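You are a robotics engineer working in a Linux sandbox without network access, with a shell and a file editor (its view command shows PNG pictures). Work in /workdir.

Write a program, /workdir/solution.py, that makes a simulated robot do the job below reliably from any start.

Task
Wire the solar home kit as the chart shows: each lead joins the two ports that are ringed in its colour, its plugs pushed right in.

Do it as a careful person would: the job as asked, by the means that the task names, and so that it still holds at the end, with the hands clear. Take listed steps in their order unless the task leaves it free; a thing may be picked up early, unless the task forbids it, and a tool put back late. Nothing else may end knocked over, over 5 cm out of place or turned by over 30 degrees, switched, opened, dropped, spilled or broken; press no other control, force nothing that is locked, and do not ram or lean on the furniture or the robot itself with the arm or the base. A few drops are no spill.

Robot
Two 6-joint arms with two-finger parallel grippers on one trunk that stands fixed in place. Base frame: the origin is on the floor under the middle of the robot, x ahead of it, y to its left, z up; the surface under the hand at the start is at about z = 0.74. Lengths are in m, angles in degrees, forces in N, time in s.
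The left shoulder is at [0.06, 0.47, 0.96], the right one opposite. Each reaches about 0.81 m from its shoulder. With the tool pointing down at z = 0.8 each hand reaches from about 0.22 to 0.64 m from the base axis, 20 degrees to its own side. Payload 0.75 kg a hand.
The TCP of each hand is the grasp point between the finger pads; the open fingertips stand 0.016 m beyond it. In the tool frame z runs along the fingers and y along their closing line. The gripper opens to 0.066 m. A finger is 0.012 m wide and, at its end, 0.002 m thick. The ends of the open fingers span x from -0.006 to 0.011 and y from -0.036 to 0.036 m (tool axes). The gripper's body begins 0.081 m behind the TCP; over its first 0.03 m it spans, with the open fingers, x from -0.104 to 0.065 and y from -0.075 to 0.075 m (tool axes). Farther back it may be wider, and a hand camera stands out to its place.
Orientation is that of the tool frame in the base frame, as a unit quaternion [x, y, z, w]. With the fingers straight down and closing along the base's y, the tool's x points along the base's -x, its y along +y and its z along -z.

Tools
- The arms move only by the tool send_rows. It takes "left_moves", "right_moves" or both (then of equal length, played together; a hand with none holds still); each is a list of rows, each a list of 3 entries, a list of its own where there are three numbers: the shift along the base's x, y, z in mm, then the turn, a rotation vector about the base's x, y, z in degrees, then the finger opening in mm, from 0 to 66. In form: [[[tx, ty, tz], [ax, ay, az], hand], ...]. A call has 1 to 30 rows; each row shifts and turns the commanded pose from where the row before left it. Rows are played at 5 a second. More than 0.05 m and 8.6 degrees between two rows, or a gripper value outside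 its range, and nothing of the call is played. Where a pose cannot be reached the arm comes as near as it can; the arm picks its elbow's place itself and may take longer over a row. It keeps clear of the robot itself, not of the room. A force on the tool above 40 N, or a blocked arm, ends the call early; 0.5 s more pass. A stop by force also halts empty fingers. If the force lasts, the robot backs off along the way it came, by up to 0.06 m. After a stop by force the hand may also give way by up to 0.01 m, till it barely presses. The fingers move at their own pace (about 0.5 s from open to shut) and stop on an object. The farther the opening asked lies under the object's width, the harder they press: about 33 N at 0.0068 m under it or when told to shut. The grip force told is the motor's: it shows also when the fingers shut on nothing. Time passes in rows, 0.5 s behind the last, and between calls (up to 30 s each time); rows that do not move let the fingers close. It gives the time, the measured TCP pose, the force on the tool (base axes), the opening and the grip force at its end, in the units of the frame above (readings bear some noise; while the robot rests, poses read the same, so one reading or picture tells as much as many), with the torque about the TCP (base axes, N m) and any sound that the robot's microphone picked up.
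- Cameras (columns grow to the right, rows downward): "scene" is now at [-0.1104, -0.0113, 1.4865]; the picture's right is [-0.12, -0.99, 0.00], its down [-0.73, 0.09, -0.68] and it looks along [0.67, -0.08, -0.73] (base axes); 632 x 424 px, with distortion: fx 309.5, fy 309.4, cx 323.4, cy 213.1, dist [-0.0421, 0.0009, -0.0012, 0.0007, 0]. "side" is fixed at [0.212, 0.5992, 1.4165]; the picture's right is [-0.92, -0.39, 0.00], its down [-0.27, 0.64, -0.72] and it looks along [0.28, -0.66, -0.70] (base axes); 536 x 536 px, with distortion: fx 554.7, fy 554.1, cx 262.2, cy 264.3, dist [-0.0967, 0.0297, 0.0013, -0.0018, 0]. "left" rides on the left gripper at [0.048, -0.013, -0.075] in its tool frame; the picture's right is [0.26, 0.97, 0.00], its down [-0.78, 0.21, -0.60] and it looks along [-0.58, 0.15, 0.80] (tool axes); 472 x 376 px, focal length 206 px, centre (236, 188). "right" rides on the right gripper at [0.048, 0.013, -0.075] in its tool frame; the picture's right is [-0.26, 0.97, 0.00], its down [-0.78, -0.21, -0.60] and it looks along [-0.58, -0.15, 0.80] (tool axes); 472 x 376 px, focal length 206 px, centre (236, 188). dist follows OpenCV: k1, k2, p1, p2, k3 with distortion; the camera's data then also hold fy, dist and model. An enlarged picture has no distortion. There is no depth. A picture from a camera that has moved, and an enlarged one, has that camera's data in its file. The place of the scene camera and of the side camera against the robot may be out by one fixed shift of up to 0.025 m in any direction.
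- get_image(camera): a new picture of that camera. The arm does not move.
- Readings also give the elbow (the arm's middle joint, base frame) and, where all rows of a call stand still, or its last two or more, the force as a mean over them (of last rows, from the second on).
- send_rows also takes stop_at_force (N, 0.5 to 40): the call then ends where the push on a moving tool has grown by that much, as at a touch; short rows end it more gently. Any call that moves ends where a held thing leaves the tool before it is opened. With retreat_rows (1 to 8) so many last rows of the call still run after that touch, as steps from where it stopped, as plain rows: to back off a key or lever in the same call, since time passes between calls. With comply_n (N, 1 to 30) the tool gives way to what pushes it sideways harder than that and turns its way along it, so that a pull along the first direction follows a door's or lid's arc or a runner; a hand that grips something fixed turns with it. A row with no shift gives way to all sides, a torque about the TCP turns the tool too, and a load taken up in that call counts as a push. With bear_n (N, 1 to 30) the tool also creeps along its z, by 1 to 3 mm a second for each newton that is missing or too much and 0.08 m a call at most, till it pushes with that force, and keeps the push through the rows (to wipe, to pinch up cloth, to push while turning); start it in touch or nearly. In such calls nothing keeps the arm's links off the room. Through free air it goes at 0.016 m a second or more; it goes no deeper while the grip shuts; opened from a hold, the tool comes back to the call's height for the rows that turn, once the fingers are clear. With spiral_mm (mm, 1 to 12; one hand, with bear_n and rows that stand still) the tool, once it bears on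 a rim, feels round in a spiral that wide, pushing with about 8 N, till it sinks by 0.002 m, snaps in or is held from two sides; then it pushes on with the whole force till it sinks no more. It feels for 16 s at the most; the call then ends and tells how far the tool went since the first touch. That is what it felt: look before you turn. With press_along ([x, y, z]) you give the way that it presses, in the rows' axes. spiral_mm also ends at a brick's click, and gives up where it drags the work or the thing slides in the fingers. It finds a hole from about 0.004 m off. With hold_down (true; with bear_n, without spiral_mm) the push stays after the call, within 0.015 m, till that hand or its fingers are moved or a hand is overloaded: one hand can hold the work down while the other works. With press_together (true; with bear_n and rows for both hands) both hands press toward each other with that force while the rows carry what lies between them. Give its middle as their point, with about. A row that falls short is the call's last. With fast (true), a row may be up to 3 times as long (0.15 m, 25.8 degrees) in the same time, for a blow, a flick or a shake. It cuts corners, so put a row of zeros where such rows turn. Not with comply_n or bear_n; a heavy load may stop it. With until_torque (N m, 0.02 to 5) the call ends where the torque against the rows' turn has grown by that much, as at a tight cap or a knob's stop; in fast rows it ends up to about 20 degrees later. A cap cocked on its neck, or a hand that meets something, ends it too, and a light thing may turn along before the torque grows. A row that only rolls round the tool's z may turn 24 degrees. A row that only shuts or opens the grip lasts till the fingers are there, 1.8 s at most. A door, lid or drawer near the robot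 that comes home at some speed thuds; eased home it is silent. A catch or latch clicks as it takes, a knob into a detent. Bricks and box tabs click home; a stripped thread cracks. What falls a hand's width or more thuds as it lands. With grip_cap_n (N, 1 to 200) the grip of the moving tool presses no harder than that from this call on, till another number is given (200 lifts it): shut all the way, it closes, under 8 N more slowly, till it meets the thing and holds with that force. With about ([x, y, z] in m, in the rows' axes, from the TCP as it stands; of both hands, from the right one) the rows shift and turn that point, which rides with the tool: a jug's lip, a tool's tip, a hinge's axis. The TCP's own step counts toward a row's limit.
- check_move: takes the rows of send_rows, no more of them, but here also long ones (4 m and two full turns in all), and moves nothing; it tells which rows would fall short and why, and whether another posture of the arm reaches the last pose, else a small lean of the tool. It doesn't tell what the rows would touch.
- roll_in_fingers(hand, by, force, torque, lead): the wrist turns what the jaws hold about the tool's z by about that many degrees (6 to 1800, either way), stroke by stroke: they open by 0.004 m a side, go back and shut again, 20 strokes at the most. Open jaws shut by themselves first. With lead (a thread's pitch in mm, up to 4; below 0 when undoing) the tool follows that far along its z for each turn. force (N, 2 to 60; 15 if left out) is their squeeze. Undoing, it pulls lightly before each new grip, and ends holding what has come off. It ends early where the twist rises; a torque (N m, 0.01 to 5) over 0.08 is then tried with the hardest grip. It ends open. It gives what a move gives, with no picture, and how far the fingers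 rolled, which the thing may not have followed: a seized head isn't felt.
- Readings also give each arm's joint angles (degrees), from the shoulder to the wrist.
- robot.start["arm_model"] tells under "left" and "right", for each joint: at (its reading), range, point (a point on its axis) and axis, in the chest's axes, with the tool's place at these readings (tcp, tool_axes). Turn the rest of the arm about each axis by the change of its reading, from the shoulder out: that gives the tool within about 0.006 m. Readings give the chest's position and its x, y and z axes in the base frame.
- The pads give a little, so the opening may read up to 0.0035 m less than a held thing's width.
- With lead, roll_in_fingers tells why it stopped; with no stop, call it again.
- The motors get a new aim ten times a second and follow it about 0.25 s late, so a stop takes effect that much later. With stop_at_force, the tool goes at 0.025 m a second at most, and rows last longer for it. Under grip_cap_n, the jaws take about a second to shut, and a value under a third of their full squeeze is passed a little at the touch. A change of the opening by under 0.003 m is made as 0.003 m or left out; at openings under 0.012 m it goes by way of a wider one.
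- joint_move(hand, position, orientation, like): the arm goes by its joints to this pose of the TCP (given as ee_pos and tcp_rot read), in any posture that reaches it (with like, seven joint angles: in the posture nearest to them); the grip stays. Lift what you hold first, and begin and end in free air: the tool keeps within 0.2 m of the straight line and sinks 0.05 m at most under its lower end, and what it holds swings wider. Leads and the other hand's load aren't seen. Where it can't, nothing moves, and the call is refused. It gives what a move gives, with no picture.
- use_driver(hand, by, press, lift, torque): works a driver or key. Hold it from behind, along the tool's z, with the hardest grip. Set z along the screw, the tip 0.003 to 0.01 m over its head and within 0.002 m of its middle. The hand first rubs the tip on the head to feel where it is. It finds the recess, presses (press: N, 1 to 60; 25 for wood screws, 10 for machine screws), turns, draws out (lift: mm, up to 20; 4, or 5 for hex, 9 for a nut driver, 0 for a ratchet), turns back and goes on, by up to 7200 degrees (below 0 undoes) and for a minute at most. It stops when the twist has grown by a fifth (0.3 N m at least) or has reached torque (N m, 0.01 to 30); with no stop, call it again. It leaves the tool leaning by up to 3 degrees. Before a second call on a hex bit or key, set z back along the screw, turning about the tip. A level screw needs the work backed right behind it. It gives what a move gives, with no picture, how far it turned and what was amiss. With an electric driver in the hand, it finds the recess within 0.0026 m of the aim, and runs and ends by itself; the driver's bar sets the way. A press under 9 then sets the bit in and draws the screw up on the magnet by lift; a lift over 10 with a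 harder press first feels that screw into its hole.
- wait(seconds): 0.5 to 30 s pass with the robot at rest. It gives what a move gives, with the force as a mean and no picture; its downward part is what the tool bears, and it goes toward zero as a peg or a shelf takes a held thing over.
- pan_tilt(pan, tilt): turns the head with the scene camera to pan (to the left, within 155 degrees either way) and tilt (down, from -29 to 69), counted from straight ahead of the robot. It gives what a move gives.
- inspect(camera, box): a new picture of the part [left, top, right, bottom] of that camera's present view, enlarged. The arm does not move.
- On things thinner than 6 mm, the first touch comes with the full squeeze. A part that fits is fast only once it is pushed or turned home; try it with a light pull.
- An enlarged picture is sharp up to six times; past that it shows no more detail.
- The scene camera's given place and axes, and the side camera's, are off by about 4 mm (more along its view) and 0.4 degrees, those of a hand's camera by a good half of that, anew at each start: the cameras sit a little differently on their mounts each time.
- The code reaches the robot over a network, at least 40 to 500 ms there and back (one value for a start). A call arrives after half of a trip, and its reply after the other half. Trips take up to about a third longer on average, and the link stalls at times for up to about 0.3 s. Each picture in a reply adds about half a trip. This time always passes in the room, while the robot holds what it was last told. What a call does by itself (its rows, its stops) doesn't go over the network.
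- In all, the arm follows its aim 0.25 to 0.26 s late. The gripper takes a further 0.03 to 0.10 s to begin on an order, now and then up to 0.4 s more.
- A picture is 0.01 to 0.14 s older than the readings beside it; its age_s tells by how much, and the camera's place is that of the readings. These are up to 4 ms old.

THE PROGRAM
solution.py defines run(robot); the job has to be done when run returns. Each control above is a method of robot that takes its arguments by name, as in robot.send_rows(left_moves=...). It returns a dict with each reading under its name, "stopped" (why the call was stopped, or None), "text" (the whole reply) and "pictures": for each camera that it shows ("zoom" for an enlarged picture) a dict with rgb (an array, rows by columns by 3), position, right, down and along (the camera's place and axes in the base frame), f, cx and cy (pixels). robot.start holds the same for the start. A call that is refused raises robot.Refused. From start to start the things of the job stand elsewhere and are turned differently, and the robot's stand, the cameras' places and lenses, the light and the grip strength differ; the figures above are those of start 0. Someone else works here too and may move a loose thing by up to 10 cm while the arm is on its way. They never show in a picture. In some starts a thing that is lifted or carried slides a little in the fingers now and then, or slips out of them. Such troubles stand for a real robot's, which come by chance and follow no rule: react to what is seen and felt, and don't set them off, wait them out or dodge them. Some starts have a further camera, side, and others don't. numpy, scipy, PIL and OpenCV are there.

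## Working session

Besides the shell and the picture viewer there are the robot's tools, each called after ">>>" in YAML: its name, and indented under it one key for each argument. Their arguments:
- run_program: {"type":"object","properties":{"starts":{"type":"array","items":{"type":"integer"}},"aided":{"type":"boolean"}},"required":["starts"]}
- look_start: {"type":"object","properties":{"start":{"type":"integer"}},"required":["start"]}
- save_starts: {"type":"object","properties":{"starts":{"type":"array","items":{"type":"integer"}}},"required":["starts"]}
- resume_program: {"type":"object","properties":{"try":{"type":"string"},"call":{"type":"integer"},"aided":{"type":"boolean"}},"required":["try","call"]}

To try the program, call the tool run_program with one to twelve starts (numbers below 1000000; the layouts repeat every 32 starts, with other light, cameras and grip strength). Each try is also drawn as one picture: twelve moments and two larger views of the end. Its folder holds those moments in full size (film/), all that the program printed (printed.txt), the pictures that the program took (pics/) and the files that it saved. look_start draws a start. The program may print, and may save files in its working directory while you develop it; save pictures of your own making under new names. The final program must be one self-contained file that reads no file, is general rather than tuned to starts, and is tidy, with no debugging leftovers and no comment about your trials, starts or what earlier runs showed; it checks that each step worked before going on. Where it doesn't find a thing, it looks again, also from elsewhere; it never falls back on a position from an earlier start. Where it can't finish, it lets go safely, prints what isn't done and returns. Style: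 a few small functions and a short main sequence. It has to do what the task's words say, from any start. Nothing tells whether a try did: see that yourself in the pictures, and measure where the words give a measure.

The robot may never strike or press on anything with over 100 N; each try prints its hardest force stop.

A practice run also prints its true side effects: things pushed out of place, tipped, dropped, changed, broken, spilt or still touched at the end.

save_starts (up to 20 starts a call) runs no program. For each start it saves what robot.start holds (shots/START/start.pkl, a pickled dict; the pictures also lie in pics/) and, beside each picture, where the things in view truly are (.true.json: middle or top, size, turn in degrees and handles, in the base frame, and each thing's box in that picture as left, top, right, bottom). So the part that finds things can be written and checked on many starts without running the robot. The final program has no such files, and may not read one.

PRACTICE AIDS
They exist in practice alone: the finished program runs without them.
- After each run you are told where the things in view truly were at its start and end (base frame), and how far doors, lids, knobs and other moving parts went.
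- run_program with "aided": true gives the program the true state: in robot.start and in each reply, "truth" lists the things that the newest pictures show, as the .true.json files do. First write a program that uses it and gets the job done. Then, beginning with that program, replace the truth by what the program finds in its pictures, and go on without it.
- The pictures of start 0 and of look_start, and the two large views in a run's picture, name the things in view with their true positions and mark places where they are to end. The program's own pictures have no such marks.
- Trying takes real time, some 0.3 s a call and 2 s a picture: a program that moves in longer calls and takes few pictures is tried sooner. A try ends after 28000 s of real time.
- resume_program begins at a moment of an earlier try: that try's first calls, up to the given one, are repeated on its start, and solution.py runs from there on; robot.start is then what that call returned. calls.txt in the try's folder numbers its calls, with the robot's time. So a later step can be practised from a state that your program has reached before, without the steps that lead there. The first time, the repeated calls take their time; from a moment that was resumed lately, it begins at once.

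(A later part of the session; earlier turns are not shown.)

View /workdir/v/side0.png

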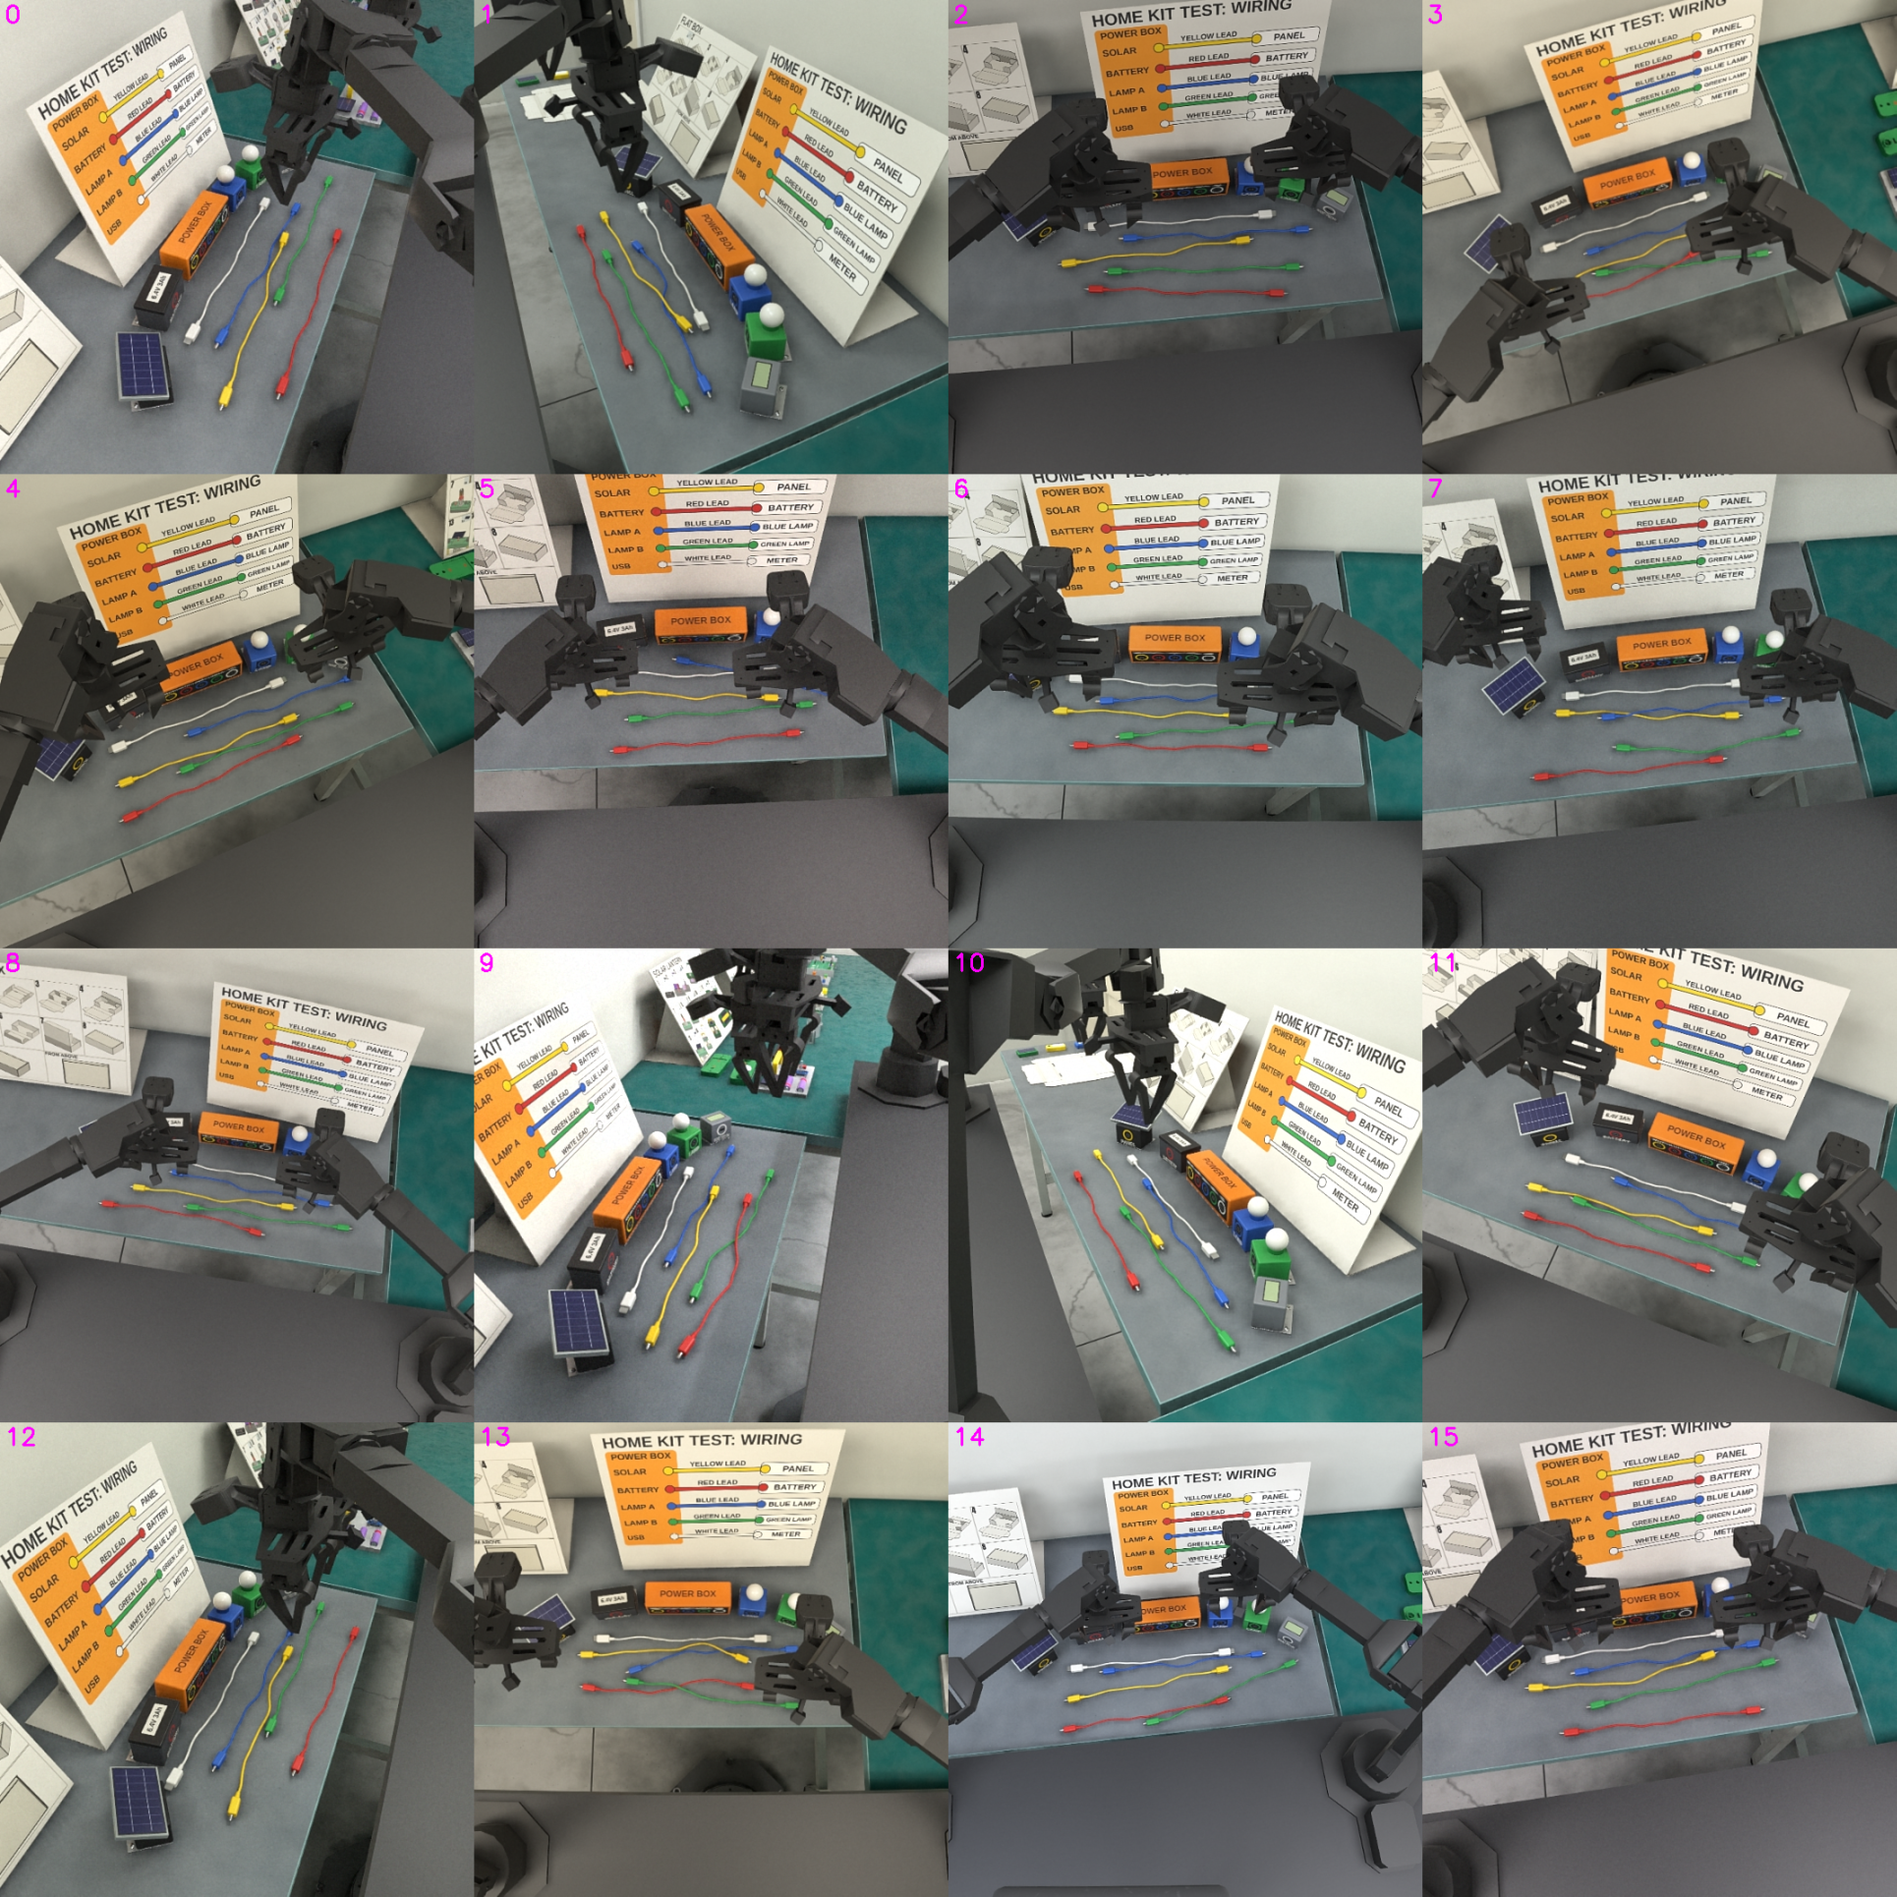

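View /workdir/v/scene0.png

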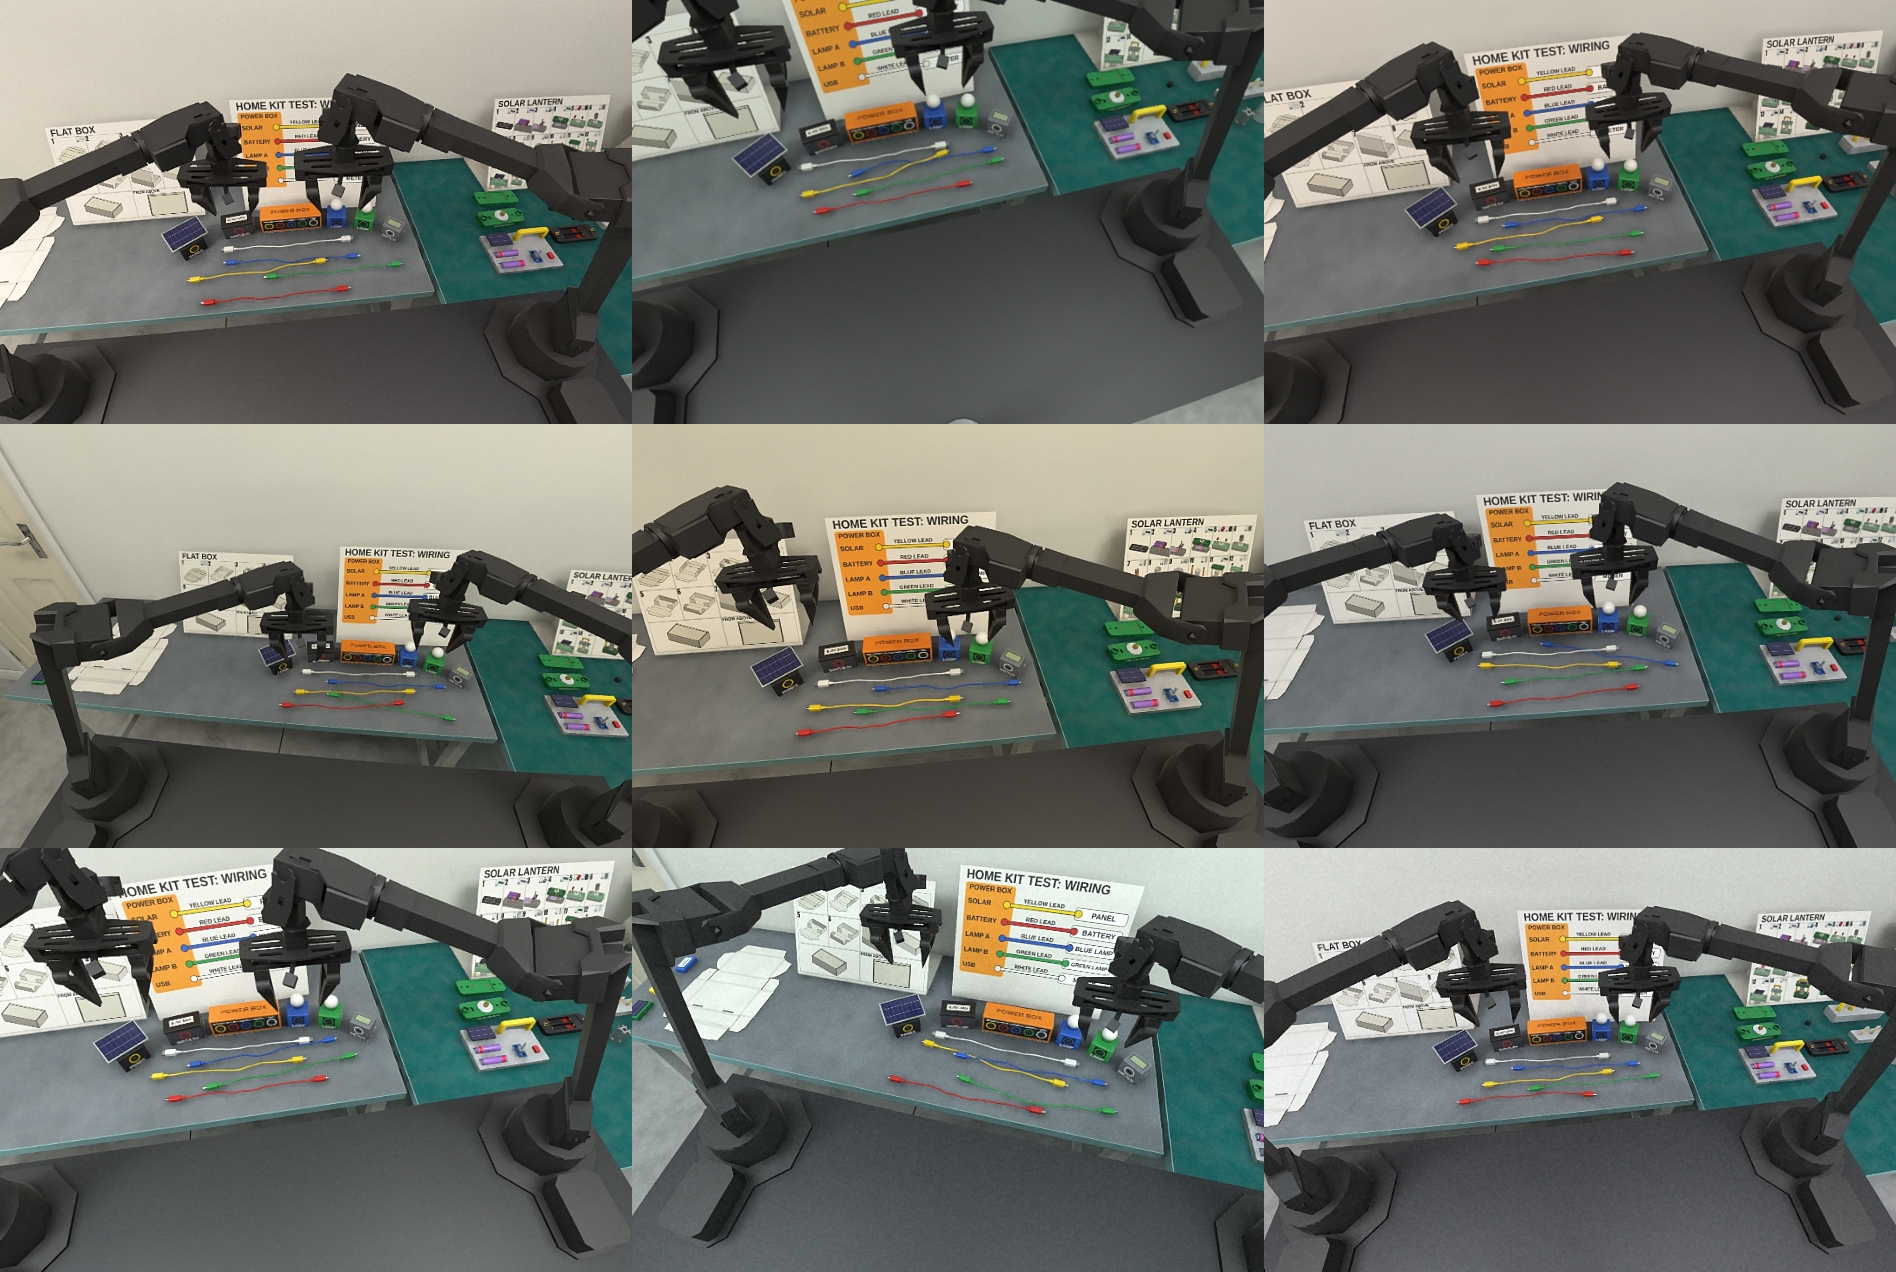

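```bash
cd /workdir; python3 -c "
import json,glob,pickle
import numpy as np
names=set()
for s in range(32):
    th={}
    for f in glob.glob(f'shots/{s}/pics/*.true.json'):
        for t in json.load(open(f))['things']:
            names.add(t['name'])
            th[(t['name'],tuple(t['centre']))]=t
    d=pickle.load(open(f'shots/{s}/start.pkl','rb'))
    print(s,list(d['pictures']),d['left_ee_pos'],d['right_ee_pos'],d['head pan, tilt'],d['pictures']['scene']['position'],d['pictures']['scene']['f'],d['pictures']['scene']['rgb'].shape,d['pictures']['left']['f'],d['pictures']['left']['rgb'].shape, d['chest position'])
    print('    ',' '.join(f\"{k[0][:1]}({k[1][0]:.2f},{k[1][1]:.2f},{k[1][2]:.3f},{t['yaw']:.0f})\" for k,t in sorted(th.items()) if 'plug' in k[0] or 'chart' in k[0]))
print(names)
"
```

```text
0 ['scene', 'right', 'left', 'side'] [0.3308, 0.1236, 1.0332] [0.2737, -0.0913, 1.0847] [-6.7, 47.3] [-0.1104 -0.0113  1.4865] 309.5 (424, 632, 3) 206.2 (376, 472, 3) [0.0001, -0.0, 0.96]
     b(0.39,-0.15,0.746,177) b(0.40,0.19,0.746,-3) g(0.35,0.08,0.746,0) g(0.35,-0.26,0.746,-180) r(0.29,0.24,0.746,0) r(0.29,-0.10,0.746,-180) w(0.45,0.20,0.746,0) w(0.45,-0.14,0.746,-180) w(0.67,-0.05,0.904,-94) y(0.36,0.28,0.746,4) y(0.38,-0.06,0.746,-176)
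1 ['scene', 'right', 'left', 'side'] [0.3052, 0.1789, 1.0855] [0.3342, -0.1116, 1.0432] [-14.5, 61.8] [-0.1325 -0.0193  1.4643] 344.4 (424, 632, 3) 206.2 (376, 472, 3) [0.0001, 0.0, 0.96]
     b(0.39,-0.23,0.746,178) b(0.41,0.10,0.746,11) g(0.34,0.10,0.746,2) g(0.36,-0.24,0.746,-178) r(0.31,-0.14,0.746,178) r(0.32,0.20,0.746,-2) w(0.44,-0.12,0.746,177) w(0.46,0.23,0.746,-3) w(0.68,-0.04,0.904,-88) y(0.37,0.23,0.746,0) y(0.41,-0.11,0.746,-167)
2 ['scene', 'right', 'left', 'side'] [0.3396, 0.0961, 1.0304] [0.3717, -0.1884, 1.0072] [-11.6, 52.6] [-0.1184 -0.0182  1.4779] 344.8 (424, 632, 3) 206.2 (376, 472, 3) [0.0002, -0.0, 0.9601]
     b(0.41,-0.26,0.746,178) b(0.42,0.08,0.746,-2) g(0.34,-0.23,0.746,176) g(0.36,0.11,0.746,-4) r(0.29,-0.19,0.746,173) r(0.33,0.15,0.746,-7) w(0.45,-0.19,0.746,179) w(0.46,0.15,0.746,-1) w(0.67,-0.09,0.904,-88) y(0.38,0.20,0.746,3) y(0.40,-0.14,0.746,-177)
3 ['scene', 'right', 'left', 'side'] [0.3379, 0.1011, 1.01] [0.3659, -0.2008, 1.0365] [4.9, 43.6] [-0.1059  0.0088  1.4929] 286.0 (424, 632, 3) 206.2 (376, 472, 3) [-0.0, -0.0001, 0.9601]
     b(0.47,0.03,0.746,2) b(0.47,-0.31,0.746,-178) g(0.36,-0.32,0.746,172) g(0.41,0.02,0.746,-9) r(0.36,0.16,0.746,4) r(0.40,-0.18,0.746,-164) w(0.50,0.12,0.746,3) w(0.52,-0.23,0.746,-177) w(0.73,-0.18,0.904,-88) y(0.42,0.12,0.746,5) y(0.45,-0.21,0.746,-175)
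4 ['scene', 'right', 'left', 'side'] [0.3553, 0.2187, 1.0694] [0.3392, -0.0947, 1.0052] [-6.0, 46.2] [-0.1091 -0.0103  1.4885] 346.0 (424, 632, 3) 206.2 (376, 472, 3) [-0.0, 0.0, 0.96]
     b(0.41,-0.23,0.746,177) b(0.42,0.12,0.746,-3) g(0.35,-0.18,0.746,179) g(0.36,0.16,0.746,-1) r(0.32,0.29,0.746,3) r(0.33,-0.06,0.746,-177) w(0.45,0.26,0.746,1) w(0.46,-0.08,0.746,-179) w(0.68,0.01,0.904,-91) y(0.37,-0.07,0.746,179) y(0.38,0.27,0.746,-1)
5 ['scene', 'right', 'left', 'side'] [0.3738, 0.1848, 0.9751] [0.3408, -0.0918, 1.0235] [-4.2, 50.3] [-0.1138 -0.0069  1.4815] 327.5 (424, 632, 3) 206.2 (376, 472, 3) [-0.0001, 0.0001, 0.96]
     b(0.37,-0.27,0.746,164) b(0.47,0.06,0.746,-14) g(0.35,0.15,0.746,3) g(0.37,-0.19,0.746,-177) r(0.29,0.18,0.746,3) r(0.31,-0.16,0.746,-177) w(0.44,-0.12,0.746,-178) w(0.44,0.22,0.746,-1) w(0.68,0.00,0.904,-90) y(0.38,-0.12,0.746,176) y(0.41,0.22,0.746,-4)
6 ['scene', 'right', 'left', 'side'] [0.2956, 0.195, 1.1001] [0.2819, -0.0606, 1.0672] [-9.9, 54.6] [-0.1206 -0.0151  1.4747] 350.2 (424, 632, 3) 206.2 (376, 472, 3) [-0.0001, 0.0002, 0.9601]
     b(0.42,0.20,0.746,4) b(0.44,-0.14,0.746,-176) g(0.35,0.16,0.746,6) g(0.38,-0.18,0.746,-174) r(0.33,-0.10,0.746,180) r(0.33,0.24,0.746,0) w(0.45,-0.07,0.746,177) w(0.47,0.27,0.746,-3) y(0.39,-0.05,0.746,179) y(0.40,0.29,0.746,-1)
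7 ['scene', 'right', 'left', 'side'] [0.4389, 0.2662, 1.0026] [0.3245, -0.1367, 0.9974] [13.9, 54.3] [-0.1215  0.0213  1.4752] 345.0 (424, 632, 3) 206.2 (376, 472, 3) [0.0002, -0.0001, 0.9598]
     b(0.41,-0.20,0.746,180) b(0.41,0.14,0.746,0) g(0.33,-0.22,0.746,-174) g(0.34,0.12,0.746,-11) r(0.29,-0.06,0.746,180) r(0.30,0.28,0.746,-1) w(0.45,-0.13,0.746,178) w(0.46,0.21,0.746,-2) w(0.70,0.01,0.904,-89) y(0.38,-0.11,0.746,175) y(0.43,0.23,0.746,-6)
8 ['scene', 'right', 'left', 'side'] [0.3257, 0.1376, 1.046] [0.3191, -0.1502, 1.0209] [-6.9, 52.8] [-0.1174 -0.0108  1.4776] 299.1 (424, 632, 3) 206.2 (376, 472, 3) [-0.0002, 0.0, 0.96]
     b(0.40,-0.20,0.746,176) b(0.42,0.14,0.746,-4) g(0.34,0.09,0.746,2) g(0.35,-0.25,0.746,-179) r(0.31,-0.05,0.746,170) r(0.32,0.29,0.746,3) w(0.44,-0.12,0.746,177) w(0.45,0.23,0.746,-3) w(0.67,-0.11,0.904,-96) y(0.37,0.22,0.746,1) y(0.38,-0.12,0.746,-179)
9 ['scene', 'right', 'left', 'side'] [0.2662, 0.1127, 1.0838] [0.335, -0.1097, 0.9751] [-1.2, 46.0] [-0.1083 -0.0021  1.4888] 349.3 (424, 632, 3) 206.2 (376, 472, 3) [0.0001, 0.0001, 0.96]
     b(0.41,-0.23,0.746,178) b(0.42,0.12,0.746,-2) g(0.31,-0.16,0.746,177) g(0.36,0.17,0.746,-2) r(0.33,-0.07,0.746,-180) r(0.34,0.27,0.746,-13) w(0.45,0.22,0.746,3) w(0.47,-0.12,0.746,-177) w(0.69,-0.02,0.904,-91) y(0.39,0.27,0.746,1) y(0.40,-0.07,0.746,-178)
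10 ['scene', 'right', 'left', 'side'] [0.3269, 0.1342, 1.0521] [0.3342, -0.1123, 1.0305] [12.3, 50.9] [-0.1164  0.0197  1.4806] 326.8 (424, 632, 3) 206.2 (376, 472, 3) [0.0002, 0.0, 0.9599]
     b(0.41,-0.22,0.746,178) b(0.42,0.12,0.746,-2) g(0.35,0.04,0.746,5) g(0.38,-0.30,0.746,-175) r(0.30,0.21,0.746,0) r(0.30,-0.13,0.746,-180) w(0.43,0.22,0.746,2) w(0.44,-0.12,0.746,-178) w(0.69,-0.05,0.904,-90) y(0.36,0.28,0.746,1) y(0.37,-0.06,0.746,-179)
11 ['scene', 'right', 'left', 'side'] [0.4058, 0.2946, 1.06] [0.2819, -0.061, 1.0626] [12.7, 54.9] [-0.1219  0.0192  1.4743] 277.2 (424, 632, 3) 206.2 (376, 472, 3) [0.0001, -0.0, 0.9601]
     b(0.40,-0.11,0.746,178) b(0.41,0.23,0.746,-2) g(0.35,0.29,0.746,-2) g(0.35,-0.05,0.746,-180) r(0.29,0.37,0.746,3) r(0.31,0.03,0.746,-177) w(0.42,0.34,0.746,3) w(0.44,-0.00,0.746,-177) w(0.69,0.16,0.904,-89) y(0.34,0.38,0.746,7) y(0.38,0.04,0.746,-174)
12 ['scene', 'right', 'left', 'side'] [0.3277, 0.1314, 1.0368] [0.3394, -0.0931, 0.974] [-18.4, 44.0] [-0.1112 -0.0318  1.4923] 298.8 (424, 632, 3) 206.2 (376, 472, 3) [0.0, 0.0001, 0.9601]
     b(0.40,-0.17,0.746,172) b(0.42,0.17,0.746,-4) g(0.36,0.09,0.746,0) g(0.36,-0.26,0.746,-180) r(0.28,-0.20,0.746,177) r(0.30,0.14,0.746,-3) w(0.46,-0.11,0.746,180) w(0.47,0.23,0.746,0) w(0.67,0.01,0.904,-90) y(0.37,0.24,0.746,7) y(0.39,-0.10,0.746,178)
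13 ['scene', 'right', 'left', 'side'] [0.3983, 0.345, 1.0477] [0.3482, -0.055, 0.9982] [2.6, 44.5] [-0.1067  0.0045  1.4913] 340.0 (424, 632, 3) 206.2 (376, 472, 3) [0.0002, 0.0001, 0.96]
     b(0.43,0.23,0.746,19) b(0.47,-0.10,0.746,-178) g(0.35,-0.10,0.746,178) g(0.40,0.24,0.746,-7) r(0.39,0.33,0.746,-8) r(0.39,-0.01,0.746,170) w(0.50,-0.04,0.746,-180) w(0.50,0.30,0.746,0) w(0.74,0.06,0.904,-88) y(0.45,0.00,0.746,157) y(0.46,0.34,0.746,0)
14 ['scene', 'right', 'left', 'side'] [0.3499, 0.0304, 0.9732] [0.3554, -0.2194, 1.0197] [-5.7, 48.6] [-0.1118 -0.0095  1.4844] 305.1 (424, 632, 3) 206.2 (376, 472, 3) [-0.0002, 0.0001, 0.9599]
     b(0.37,0.05,0.746,0) b(0.37,-0.29,0.746,-180) g(0.24,-0.04,0.746,6) g(0.34,-0.36,0.746,-164) r(0.24,0.14,0.746,4) r(0.27,-0.20,0.746,-170) w(0.38,0.12,0.746,0) w(0.38,-0.22,0.746,-180) w(0.62,-0.20,0.904,-90) y(0.31,0.13,0.746,6) y(0.34,-0.21,0.746,-174)
15 ['scene', 'right', 'left', 'side'] [0.3658, 0.2001, 1.0101] [0.346, -0.0646, 0.9734] [20.7, 48.5] [-0.1175  0.0339  1.4844] 282.8 (424, 632, 3) 206.2 (376, 472, 3) [0.0002, 0.0001, 0.96]
     b(0.42,0.22,0.746,1) b(0.43,-0.12,0.746,-179) g(0.35,0.20,0.746,6) g(0.38,-0.14,0.746,-174) r(0.29,-0.09,0.746,178) r(0.30,0.25,0.746,-2) w(0.45,0.27,0.746,1) w(0.46,-0.07,0.746,-179) w(0.68,0.04,0.904,-86) y(0.40,0.31,0.746,-6) y(0.41,-0.03,0.746,-167)
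16 ['scene', 'right', 'left', 'side'] [0.3896, 0.2303, 1.0206] [0.3354, -0.1056, 0.9972] [4.0, 51.3] [-0.115   0.0063  1.4799] 312.1 (424, 632, 3) 206.2 (376, 472, 3) [0.0002, -0.0, 0.96]
     b(0.36,0.25,0.746,7) b(0.41,-0.09,0.746,-172) g(0.29,0.12,0.746,13) g(0.37,-0.21,0.746,-167) r(0.29,0.21,0.746,5) r(0.31,-0.13,0.746,-176) w(0.45,-0.14,0.746,-180) w(0.45,0.20,0.746,2) w(0.67,0.06,0.904,-89) y(0.41,0.27,0.746,-13) y(0.47,-0.04,0.746,165)
17 ['scene', 'right', 'left', 'side'] [0.3285, 0.1299, 1.0062] [0.3296, -0.1254, 1.0205] [9.3, 42.8] [-0.1061  0.0165  1.4943] 285.3 (424, 632, 3) 206.2 (376, 472, 3) [-0.0, 0.0001, 0.96]
     b(0.40,-0.21,0.746,175) b(0.43,0.13,0.746,-5) g(0.36,0.06,0.746,3) g(0.38,-0.28,0.746,-177) r(0.30,0.25,0.746,5) r(0.33,-0.09,0.746,-175) w(0.45,0.20,0.746,2) w(0.46,-0.14,0.746,-178) w(0.68,0.01,0.904,-85) y(0.38,-0.10,0.746,177) y(0.40,0.24,0.746,-3)
18 ['scene', 'right', 'left', 'side'] [0.3421, 0.0847, 1.0194] [0.4469, -0.3682, 1.0432] [-17.9, 56.1] [-0.1255 -0.0263  1.4725] 309.1 (424, 632, 3) 206.2 (376, 472, 3) [-0.0001, -0.0, 0.9601]
     b(0.41,-0.29,0.746,179) b(0.41,0.05,0.746,-1) g(0.35,-0.04,0.746,18) g(0.40,-0.38,0.746,-172) r(0.29,0.17,0.746,0) r(0.29,-0.17,0.746,-180) w(0.43,0.12,0.746,1) w(0.44,-0.22,0.746,-179) w(0.68,-0.14,0.904,-90) y(0.37,0.12,0.746,1) y(0.37,-0.21,0.746,-180)
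19 ['scene', 'right', 'left', 'side'] [0.3392, 0.098, 1.0289] [0.3433, -0.2378, 1.0338] [0.4, 49.9] [-1.1310e-01  6.0000e-04  1.4821e+00] 321.7 (424, 632, 3) 206.2 (376, 472, 3) [0.0001, -0.0, 0.96]
     b(0.34,-0.31,0.746,177) b(0.36,0.03,0.746,2) g(0.30,0.02,0.746,20) g(0.38,-0.31,0.746,-172) r(0.24,-0.15,0.746,174) r(0.27,0.18,0.746,-6) w(0.39,0.12,0.746,1) w(0.39,-0.22,0.746,-179) w(0.63,-0.09,0.904,-87) y(0.31,0.16,0.746,7) y(0.33,-0.18,0.746,-168)
20 ['scene', 'right', 'left', 'side'] [0.3452, 0.0677, 0.9734] [0.3626, -0.2059, 1.0119] [5.0, 41.3] [-0.1036  0.0091  1.497 ] 293.1 (424, 632, 3) 206.2 (376, 472, 3) [0.0001, -0.0, 0.96]
     b(0.48,0.04,0.746,0) b(0.48,-0.31,0.746,-180) g(0.39,-0.25,0.746,178) g(0.40,0.09,0.746,-2) r(0.34,0.07,0.746,1) r(0.34,-0.27,0.746,-179) w(0.50,-0.22,0.746,178) w(0.51,0.12,0.746,-2) w(0.73,-0.06,0.904,-93) y(0.44,-0.21,0.746,179) y(0.45,0.14,0.746,-1)
21 ['scene', 'right', 'left', 'side'] [0.344, 0.0733, 0.9732] [0.2932, -0.1974, 1.0958] [9.6, 50.4] [-0.1149  0.0155  1.4814] 299.5 (424, 632, 3) 206.2 (376, 472, 3) [-0.0001, 0.0001, 0.9599]
     b(0.47,0.04,0.746,2) b(0.48,-0.30,0.746,-178) g(0.41,0.02,0.746,0) g(0.41,-0.32,0.746,-180) r(0.37,0.06,0.746,1) r(0.38,-0.28,0.746,-179) w(0.48,0.13,0.746,3) w(0.50,-0.21,0.746,-177) w(0.74,-0.10,0.904,-89) y(0.43,-0.23,0.746,180) y(0.43,0.12,0.746,0)
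22 ['scene', 'right', 'left', 'side'] [0.3062, 0.1764, 1.0895] [0.3476, -0.0555, 0.9736] [-6.4, 50.2] [-0.114  -0.0104  1.4818] 290.6 (424, 632, 3) 206.2 (376, 472, 3) [0.0001, -0.0001, 0.96]
     b(0.42,-0.13,0.746,-180) b(0.42,0.21,0.746,0) g(0.35,-0.14,0.746,178) g(0.37,0.20,0.746,-2) r(0.31,-0.10,0.746,177) r(0.33,0.24,0.746,-3) w(0.45,-0.09,0.746,-180) w(0.45,0.25,0.746,0) w(0.68,0.10,0.904,-85) y(0.38,0.28,0.746,1) y(0.38,-0.06,0.746,-179)
23 ['scene', 'right', 'left', 'side'] [0.3457, 0.0672, 0.9735] [0.4554, -0.3587, 1.0094] [6.6, 55.6] [-0.1213  0.01    1.4733] 334.5 (424, 632, 3) 206.2 (376, 472, 3) [-0.0001, 0.0001, 0.9602]
     b(0.36,-0.30,0.746,179) b(0.37,0.04,0.746,-1) g(0.29,-0.01,0.746,1) g(0.30,-0.35,0.746,-179) r(0.24,0.12,0.746,6) r(0.27,-0.22,0.746,-174) w(0.40,-0.24,0.746,180) w(0.40,0.10,0.746,0) w(0.65,-0.09,0.904,-91) y(0.32,-0.18,0.746,180) y(0.32,0.16,0.746,0)
24 ['scene', 'right', 'left', 'side'] [0.2812, 0.0631, 1.0577] [0.3541, -0.221, 1.0643] [15.5, 52.5] [-0.1196  0.0243  1.478 ] 275.1 (424, 632, 3) 206.2 (376, 472, 3) [-0.0001, 0.0001, 0.9601]
     b(0.36,0.03,0.746,6) b(0.39,-0.31,0.746,-179) g(0.30,0.05,0.746,7) g(0.34,-0.29,0.746,-175) r(0.35,0.18,0.746,12) r(0.42,-0.13,0.746,157) w(0.40,-0.21,0.746,-166) w(0.41,0.12,0.746,10) w(0.63,-0.05,0.904,-90) y(0.32,0.13,0.746,3) y(0.37,-0.21,0.746,-165)
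25 ['scene', 'right', 'left', 'side'] [0.3427, 0.083, 1.0145] [0.3162, -0.1566, 1.0351] [-1.4, 49.1] [-0.112  -0.0023  1.4835] 335.3 (424, 632, 3) 206.2 (376, 472, 3) [-0.0001, 0.0002, 0.9599]
     b(0.40,-0.26,0.746,177) b(0.42,0.08,0.746,-3) g(0.30,-0.24,0.746,173) g(0.35,0.10,0.746,-7) r(0.40,0.28,0.746,10) r(0.47,-0.05,0.746,169) w(0.46,-0.19,0.746,-179) w(0.46,0.15,0.746,21) w(0.68,-0.02,0.904,-87) y(0.38,0.18,0.746,1) y(0.38,-0.16,0.746,-179)
26 ['scene', 'right', 'left', 'side'] [0.3243, 0.14, 1.0302] [0.2711, -0.0993, 1.0584] [13.3, 62.5] [-0.1332  0.0174  1.4633] 310.7 (424, 632, 3) 206.2 (376, 472, 3) [-0.0, -0.0001, 0.96]
     b(0.45,-0.20,0.746,172) b(0.47,0.14,0.746,1) g(0.30,0.08,0.746,12) g(0.37,-0.25,0.746,-168) r(0.29,0.25,0.746,8) r(0.38,-0.07,0.749,-151) w(0.45,-0.14,0.748,175) w(0.45,0.20,0.746,1) w(0.67,0.03,0.904,-84) y(0.40,-0.11,0.746,179) y(0.40,0.23,0.746,0)
27 ['scene', 'right', 'left', 'side'] [0.3397, 0.0948, 1.0207] [0.349, -0.2301, 1.0723] [-9.1, 52.2] [-0.1172 -0.0144  1.4784] 346.8 (424, 632, 3) 206.2 (376, 472, 3) [-0.0, 0.0001, 0.96]
     b(0.47,-0.28,0.746,179) b(0.47,0.06,0.746,-1) g(0.35,-0.33,0.746,170) g(0.41,0.01,0.746,-10) r(0.35,-0.15,0.746,174) r(0.39,0.19,0.746,-6) w(0.50,-0.22,0.746,178) w(0.52,0.12,0.746,-3) y(0.43,-0.21,0.746,174) y(0.46,0.13,0.746,-6)
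28 ['scene', 'right', 'left', 'side'] [0.26, 0.1273, 1.0789] [0.2637, -0.1175, 1.0677] [10.1, 57.6] [-0.1249  0.0146  1.4702] 288.3 (424, 632, 3) 206.2 (376, 472, 3) [0.0, -0.0001, 0.96]
     b(0.39,-0.20,0.746,168) b(0.41,0.14,0.746,-1) g(0.39,-0.29,0.746,166) g(0.47,0.04,0.746,-10) r(0.30,0.24,0.746,5) r(0.33,-0.10,0.746,-175) w(0.45,0.20,0.746,1) w(0.46,-0.14,0.746,179) y(0.38,-0.04,0.746,178) y(0.40,0.30,0.746,-2)
29 ['scene', 'right', 'left', 'side'] [0.3177, 0.1539, 1.0619] [0.3362, -0.1042, 1.0123] [-14.0, 56.5] [-0.1245 -0.0205  1.4718] 317.6 (424, 632, 3) 206.2 (376, 472, 3) [0.0, -0.0001, 0.9598]
     b(0.42,0.17,0.746,0) b(0.42,-0.17,0.746,-180) g(0.29,-0.23,0.746,169) g(0.35,0.10,0.746,-11) r(0.32,0.29,0.746,0) r(0.34,-0.06,0.746,-176) w(0.45,-0.16,0.746,178) w(0.46,0.18,0.746,-2) w(0.68,0.05,0.904,-90) y(0.38,-0.11,0.746,180) y(0.39,0.23,0.746,0)
30 ['scene', 'right', 'left', 'side'] [0.3683, 0.1967, 1.018] [0.3335, -0.1139, 1.0325] [6.8, 43.1] [-0.1058  0.0121  1.4938] 310.7 (424, 632, 3) 206.2 (376, 472, 3) [0.0, -0.0001, 0.9599]
     b(0.39,-0.14,0.746,176) b(0.42,0.20,0.746,-4) g(0.34,-0.20,0.746,177) g(0.35,0.14,0.746,-3) r(0.29,-0.01,0.746,180) r(0.29,0.33,0.746,0) w(0.47,0.27,0.746,0) w(0.47,-0.07,0.746,-180) w(0.69,0.11,0.904,-88) y(0.38,-0.01,0.746,179) y(0.39,0.33,0.746,-1)
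31 ['scene', 'right', 'left', 'side'] [0.357, 0.217, 1.0284] [0.2695, -0.1028, 1.083] [6.9, 52.3] [-0.1168  0.0109  1.4782] 329.8 (424, 632, 3) 206.2 (376, 472, 3) [0.0, 0.0001, 0.9602]
     b(0.40,-0.22,0.746,176) b(0.42,0.12,0.746,-5) g(0.35,0.16,0.746,1) g(0.36,-0.18,0.746,-179) r(0.31,0.30,0.746,3) r(0.33,-0.04,0.746,-177) w(0.45,-0.14,0.746,177) w(0.47,0.20,0.746,-3) w(0.69,0.06,0.904,-92) y(0.38,-0.10,0.746,173) y(0.42,0.24,0.746,-7)
{'white plug', 'wiring chart', 'red test lead', 'blue plug', 'yellow plug', 'green test lead', 'green plug', 'blue test lead', 'yellow test lead', 'white test lead', 'red plug'}
```

>>> look_start:
  start: 3

```text
time_s: 0.0
left_ee_pos: [0.3379, 0.1011, 1.01]
left_tcp_rot: [0.002, 1.0, 0.006, -0.005]
left_contact_force: [0.3, -0.6, 0.2]
left_moment: [0.02, 0.01, -0.02]
left_opening: 0.0659
left_grasp_force: 0.0
left_joint angles: [53.0, 21.4, 0.0, 70.1, 0.1, 89.4, 52.7]
left_elbow: [0.1589, 0.3381, 1.2169]
right_ee_pos: [0.3659, -0.2008, 1.0365]
right_tcp_rot: [-0.002, 1.0, -0.005, -0.006]
right_contact_force: [-0.8, -0.3, 0.1]
right_moment: [-0.03, 0.0, 0.0]
right_opening: 0.0659
right_grasp_force: 0.0
right_joint angles: [41.4, 10.1, 0.0, 81.7, 0.0, 89.2, 41.2]
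right_elbow: [0.1429, -0.3971, 1.2451]
chest position: [-0.0, -0.0001, 0.9601]
chest axes: [[1.0, 0.0, 0.0], [0.0, 1.0, 0.0], [0.0, 0.0, 1.0]]
head pan, tilt: [4.9, 43.6]
pictures: runs/003_start3/pics/000_scene.png, runs/003_start3/pics/000_right.png, runs/003_start3/pics/000_left.png, runs/003_start3/pics/000_side.png
```

View /workdir/runs/003_start3/pics/000_side.png

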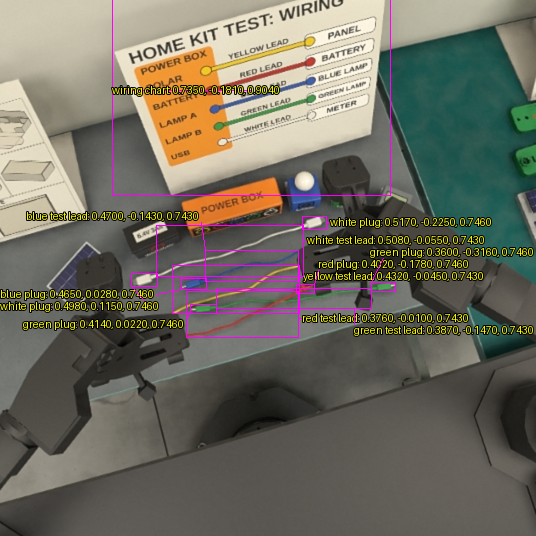

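```bash
cd /workdir; cat > solution.py <<'EOF'
import numpy as np, pickle
from scipy.spatial.transform import Rotation as Rot

def rows_to(r, hand, p, R, g, n=None):
    p0=np.array(r[hand+'_ee_pos']); R0=Rot.from_quat(r[hand+'_tcp_rot'])
    d=(np.array(p)-p0)*1000; w=np.degrees((R*R0.inv()).as_rotvec())
    n=n or int(max(np.linalg.norm(d)/35,np.linalg.norm(w)/7))+1
    return [[list(d/n),list(w/n),g]]*n

DOWN=Rot.from_quat([0,1,0,0])
def run(robot):
    r=robot.start
    print([m for m in dir(robot) if not m.startswith('_')])
    L=rows_to(r,'left',[0.30,0.42,1.0],DOWN,66,12); Rr=rows_to(r,'right',[0.30,-0.42,1.0],DOWN,66,12)
    r=robot.send_rows(left_moves=L,right_moves=Rr)
    print(r['text']); print(r.keys(), r['pictures'].keys())
    r=robot.get_image(camera='scene')
    print(r['text'])
    for box in ([150,200,255,270],[245,190,350,260],[315,190,420,260],[170,230,275,300],[150,170,420,350]):
        r=robot.inspect(camera='scene',box=box)
        print(r['text'],{k:(v.shape if k=='rgb' else v) for k,v in r['pictures']['zoom'].items()})
    for pos,ang in (([0.40,0.05,0.85],0),([0.44,0.05,0.80],0),([0.44,0.05,0.80],-30),([0.44,0.03,0.78],-45)):
        R=Rot.from_euler('y',ang,degrees=True)*DOWN
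        r=robot.send_rows(left_moves=rows_to(r if 'left_ee_pos' in r else robot.wait(seconds=0.5),'left',pos,R,20))
        print(r['text'])
        z=robot.get_image(camera='left')
        z=robot.inspect(camera='left',box=[118,94,354,282])
        print(z['text'],{k:(v.shape if k=='rgb' else v) for k,v in z['pictures']['zoom'].items()})
        z=robot.inspect(camera='side',box=[150,150,400,400])
EOF
```

```text
(no output)
```

>>> run_program:
  starts: [0]
  aided: true

```text
start 0: the program ran to its end; ended at 13 s after 24 calls; force stops 0; side effects: none; picture: runs/004_start0/film.png
truly, at the start (base frame, m): yellow test lead middle [0.37, 0.114, 0.743]; yellow plug middle [0.358, 0.284, 0.746], turned 4.0 degrees; yellow plug middle [0.382, -0.056, 0.746], turned -176.0 degrees; red test lead middle [0.289, 0.067, 0.743]; red plug middle [0.287, 0.237, 0.746], turned 0.0 degrees; red plug middle [0.289, -0.104, 0.746], turned -180.0 degrees; blue test lead middle [0.396, 0.022, 0.743]; blue plug middle [0.404, 0.193, 0.746], turned -3.0 degrees; blue plug middle [0.387, -0.148, 0.746], turned 177.0 degrees; green test lead middle [0.347, -0.092, 0.743]; green plug middle [0.346, 0.079, 0.746], turned 0.0 degrees; green plug middle [0.347, -0.263, 0.746], turned -180.0 degrees; white test lead middle [0.451, 0.032, 0.743]; white plug middle [0.45, 0.202, 0.746], turned 0.0 degrees; white plug middle [0.451, -0.139, 0.746], turned -180.0 degrees; wiring chart middle [0.667, -0.051, 0.904], turned -94.0 degrees
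truly, at the end (base frame, m): yellow test lead middle [0.37, 0.114, 0.743]; yellow plug middle [0.358, 0.284, 0.746], turned 4.0 degrees; yellow plug middle [0.382, -0.056, 0.746], turned -176.0 degrees; red test lead middle [0.289, 0.067, 0.743]; red plug middle [0.287, 0.237, 0.746], turned 0.0 degrees; red plug middle [0.289, -0.104, 0.746], turned -180.0 degrees; blue test lead middle [0.396, 0.022, 0.743]; blue plug middle [0.404, 0.193, 0.746], turned -3.0 degrees; blue plug middle [0.387, -0.148, 0.746], turned 177.0 degrees; green test lead middle [0.347, -0.092, 0.743]; green plug middle [0.346, 0.079, 0.746], turned 0.0 degrees; green plug middle [0.347, -0.263, 0.746], turned -180.0 degrees; white test lead middle [0.451, 0.032, 0.743]; white plug middle [0.45, 0.202, 0.746], turned 0.0 degrees; white plug middle [0.451, -0.139, 0.746], turned -180.0 degrees; wiring chart middle [0.667, -0.051, 0.904], turned -94.0 degrees
, 47.3]
2.00 times; it has an f, cx and cy of its own {'position': array([0.3937, 0.0361, 0.8733]), 'right': array([-0.2624,  0.965 ,  0.0028]), 'down': array([0.7748, 0.2089, 0.5968]), 'along': array([ 0.5753,  0.1587, -0.8024]), 'f': 412.5, 'cx': 236.0, 'cy': 188.0, 'age_s': 0.026, 'rgb': (376, 472, 3)}
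time_s: 11.0
left_ee_pos: [0.4386, 0.0523, 0.7861]
left_tcp_rot: [0.004, 0.969, 0.008, 0.249]
left_contact_force: [5.1, -7.0, -4.4]
left_moment: [0.1, 0.08, 0.07]
left_opening: 0.0202
left_grasp_force: 0.1
left_joint angles: [56.1, 45.7, 0.0, 77.9, -34.7, 45.7, 78.0]
left_elbow: [0.2029, 0.257, 1.1269]
right_ee_pos: [0.3002, -0.421, 1.0023]
right_tcp_rot: [0.001, 1.0, 0.005, -0.003]
right_contact_force: [1.6, 1.0, 2.1]
right_moment: [-0.08, 0.07, -0.01]
right_opening: 0.066
right_grasp_force: 0.1
right_joint angles: [11.0, -20.2, 0.0, 121.7, 0.7, 78.8, 11.0]
right_elbow: [0.0128, -0.4789, 1.262]
left joints allow a turn about the tool's z of: [250.0, -90.0]
chest position: [0.0001, -0.0, 0.96]
chest axes: [[1.0, 0.0, 0.0], [0.0, 1.0, 0.0], [0.0, 0.0, 1.0]]
head pan, tilt: [-6.7, 47.3]
2.00 times; it has an f, cx and cy of its own {'position': array([0.3609, 0.0392, 0.8284]), 'right': array([-0.2177,  0.9702, -0.1065]), 'down': array([0.3906, 0.1865, 0.9015]), 'along': array([ 0.8945,  0.1546, -0.4195]), 'f': 412.5, 'cx': 236.0, 'cy': 188.0, 'age_s': 0.037, 'rgb': (376, 472, 3)}
time_s: 12.5
left_ee_pos: [0.4427, 0.0254, 0.7983]
left_tcp_rot: [0.002, 0.92, -0.016, 0.392]
left_contact_force: [0.3, -0.4, 2.0]
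left_moment: [-0.12, 0.08, -0.1]
left_opening: 0.0202
left_grasp_force: 0.0
left_joint angles: [61.4, 47.4, 0.0, 80.1, -62.4, 44.2, 105.1]
left_elbow: [0.185, 0.241, 1.1188]
right_ee_pos: [0.3001, -0.4211, 1.0022]
right_tcp_rot: [0.001, 1.0, 0.005, -0.003]
right_contact_force: [2.1, -0.2, 0.1]
right_moment: [-0.08, 0.08, -0.01]
right_opening: 0.066
right_grasp_force: 0.1
right_joint angles: [11.0, -20.2, 0.0, 121.7, 0.7, 78.8, 11.0]
right_elbow: [0.0128, -0.4789, 1.262]
left joints allow a turn about the tool's z of: [280.0, -70.0]
chest position: [0.0001, -0.0, 0.96]
chest axes: [[1.0, 0.0, 0.0], [0.0, 1.0, 0.0], [0.0, 0.0, 1.0]]
head pan, tilt: [-6.7, 47.3]
2.00 times; it has an f, cx and cy of its own {'position': array([0.3553, 0.0143, 0.8155]), 'right': array([-0.1595,  0.9645, -0.2103]), 'down': array([0.1096, 0.229 , 0.9672]), 'along': array([ 0.9811,  0.1312, -0.1422]), 'f': 412.5, 'cx': 236.0, 'cy': 188.0, 'age_s': 0.048, 'rgb': (376, 472, 3)}
```

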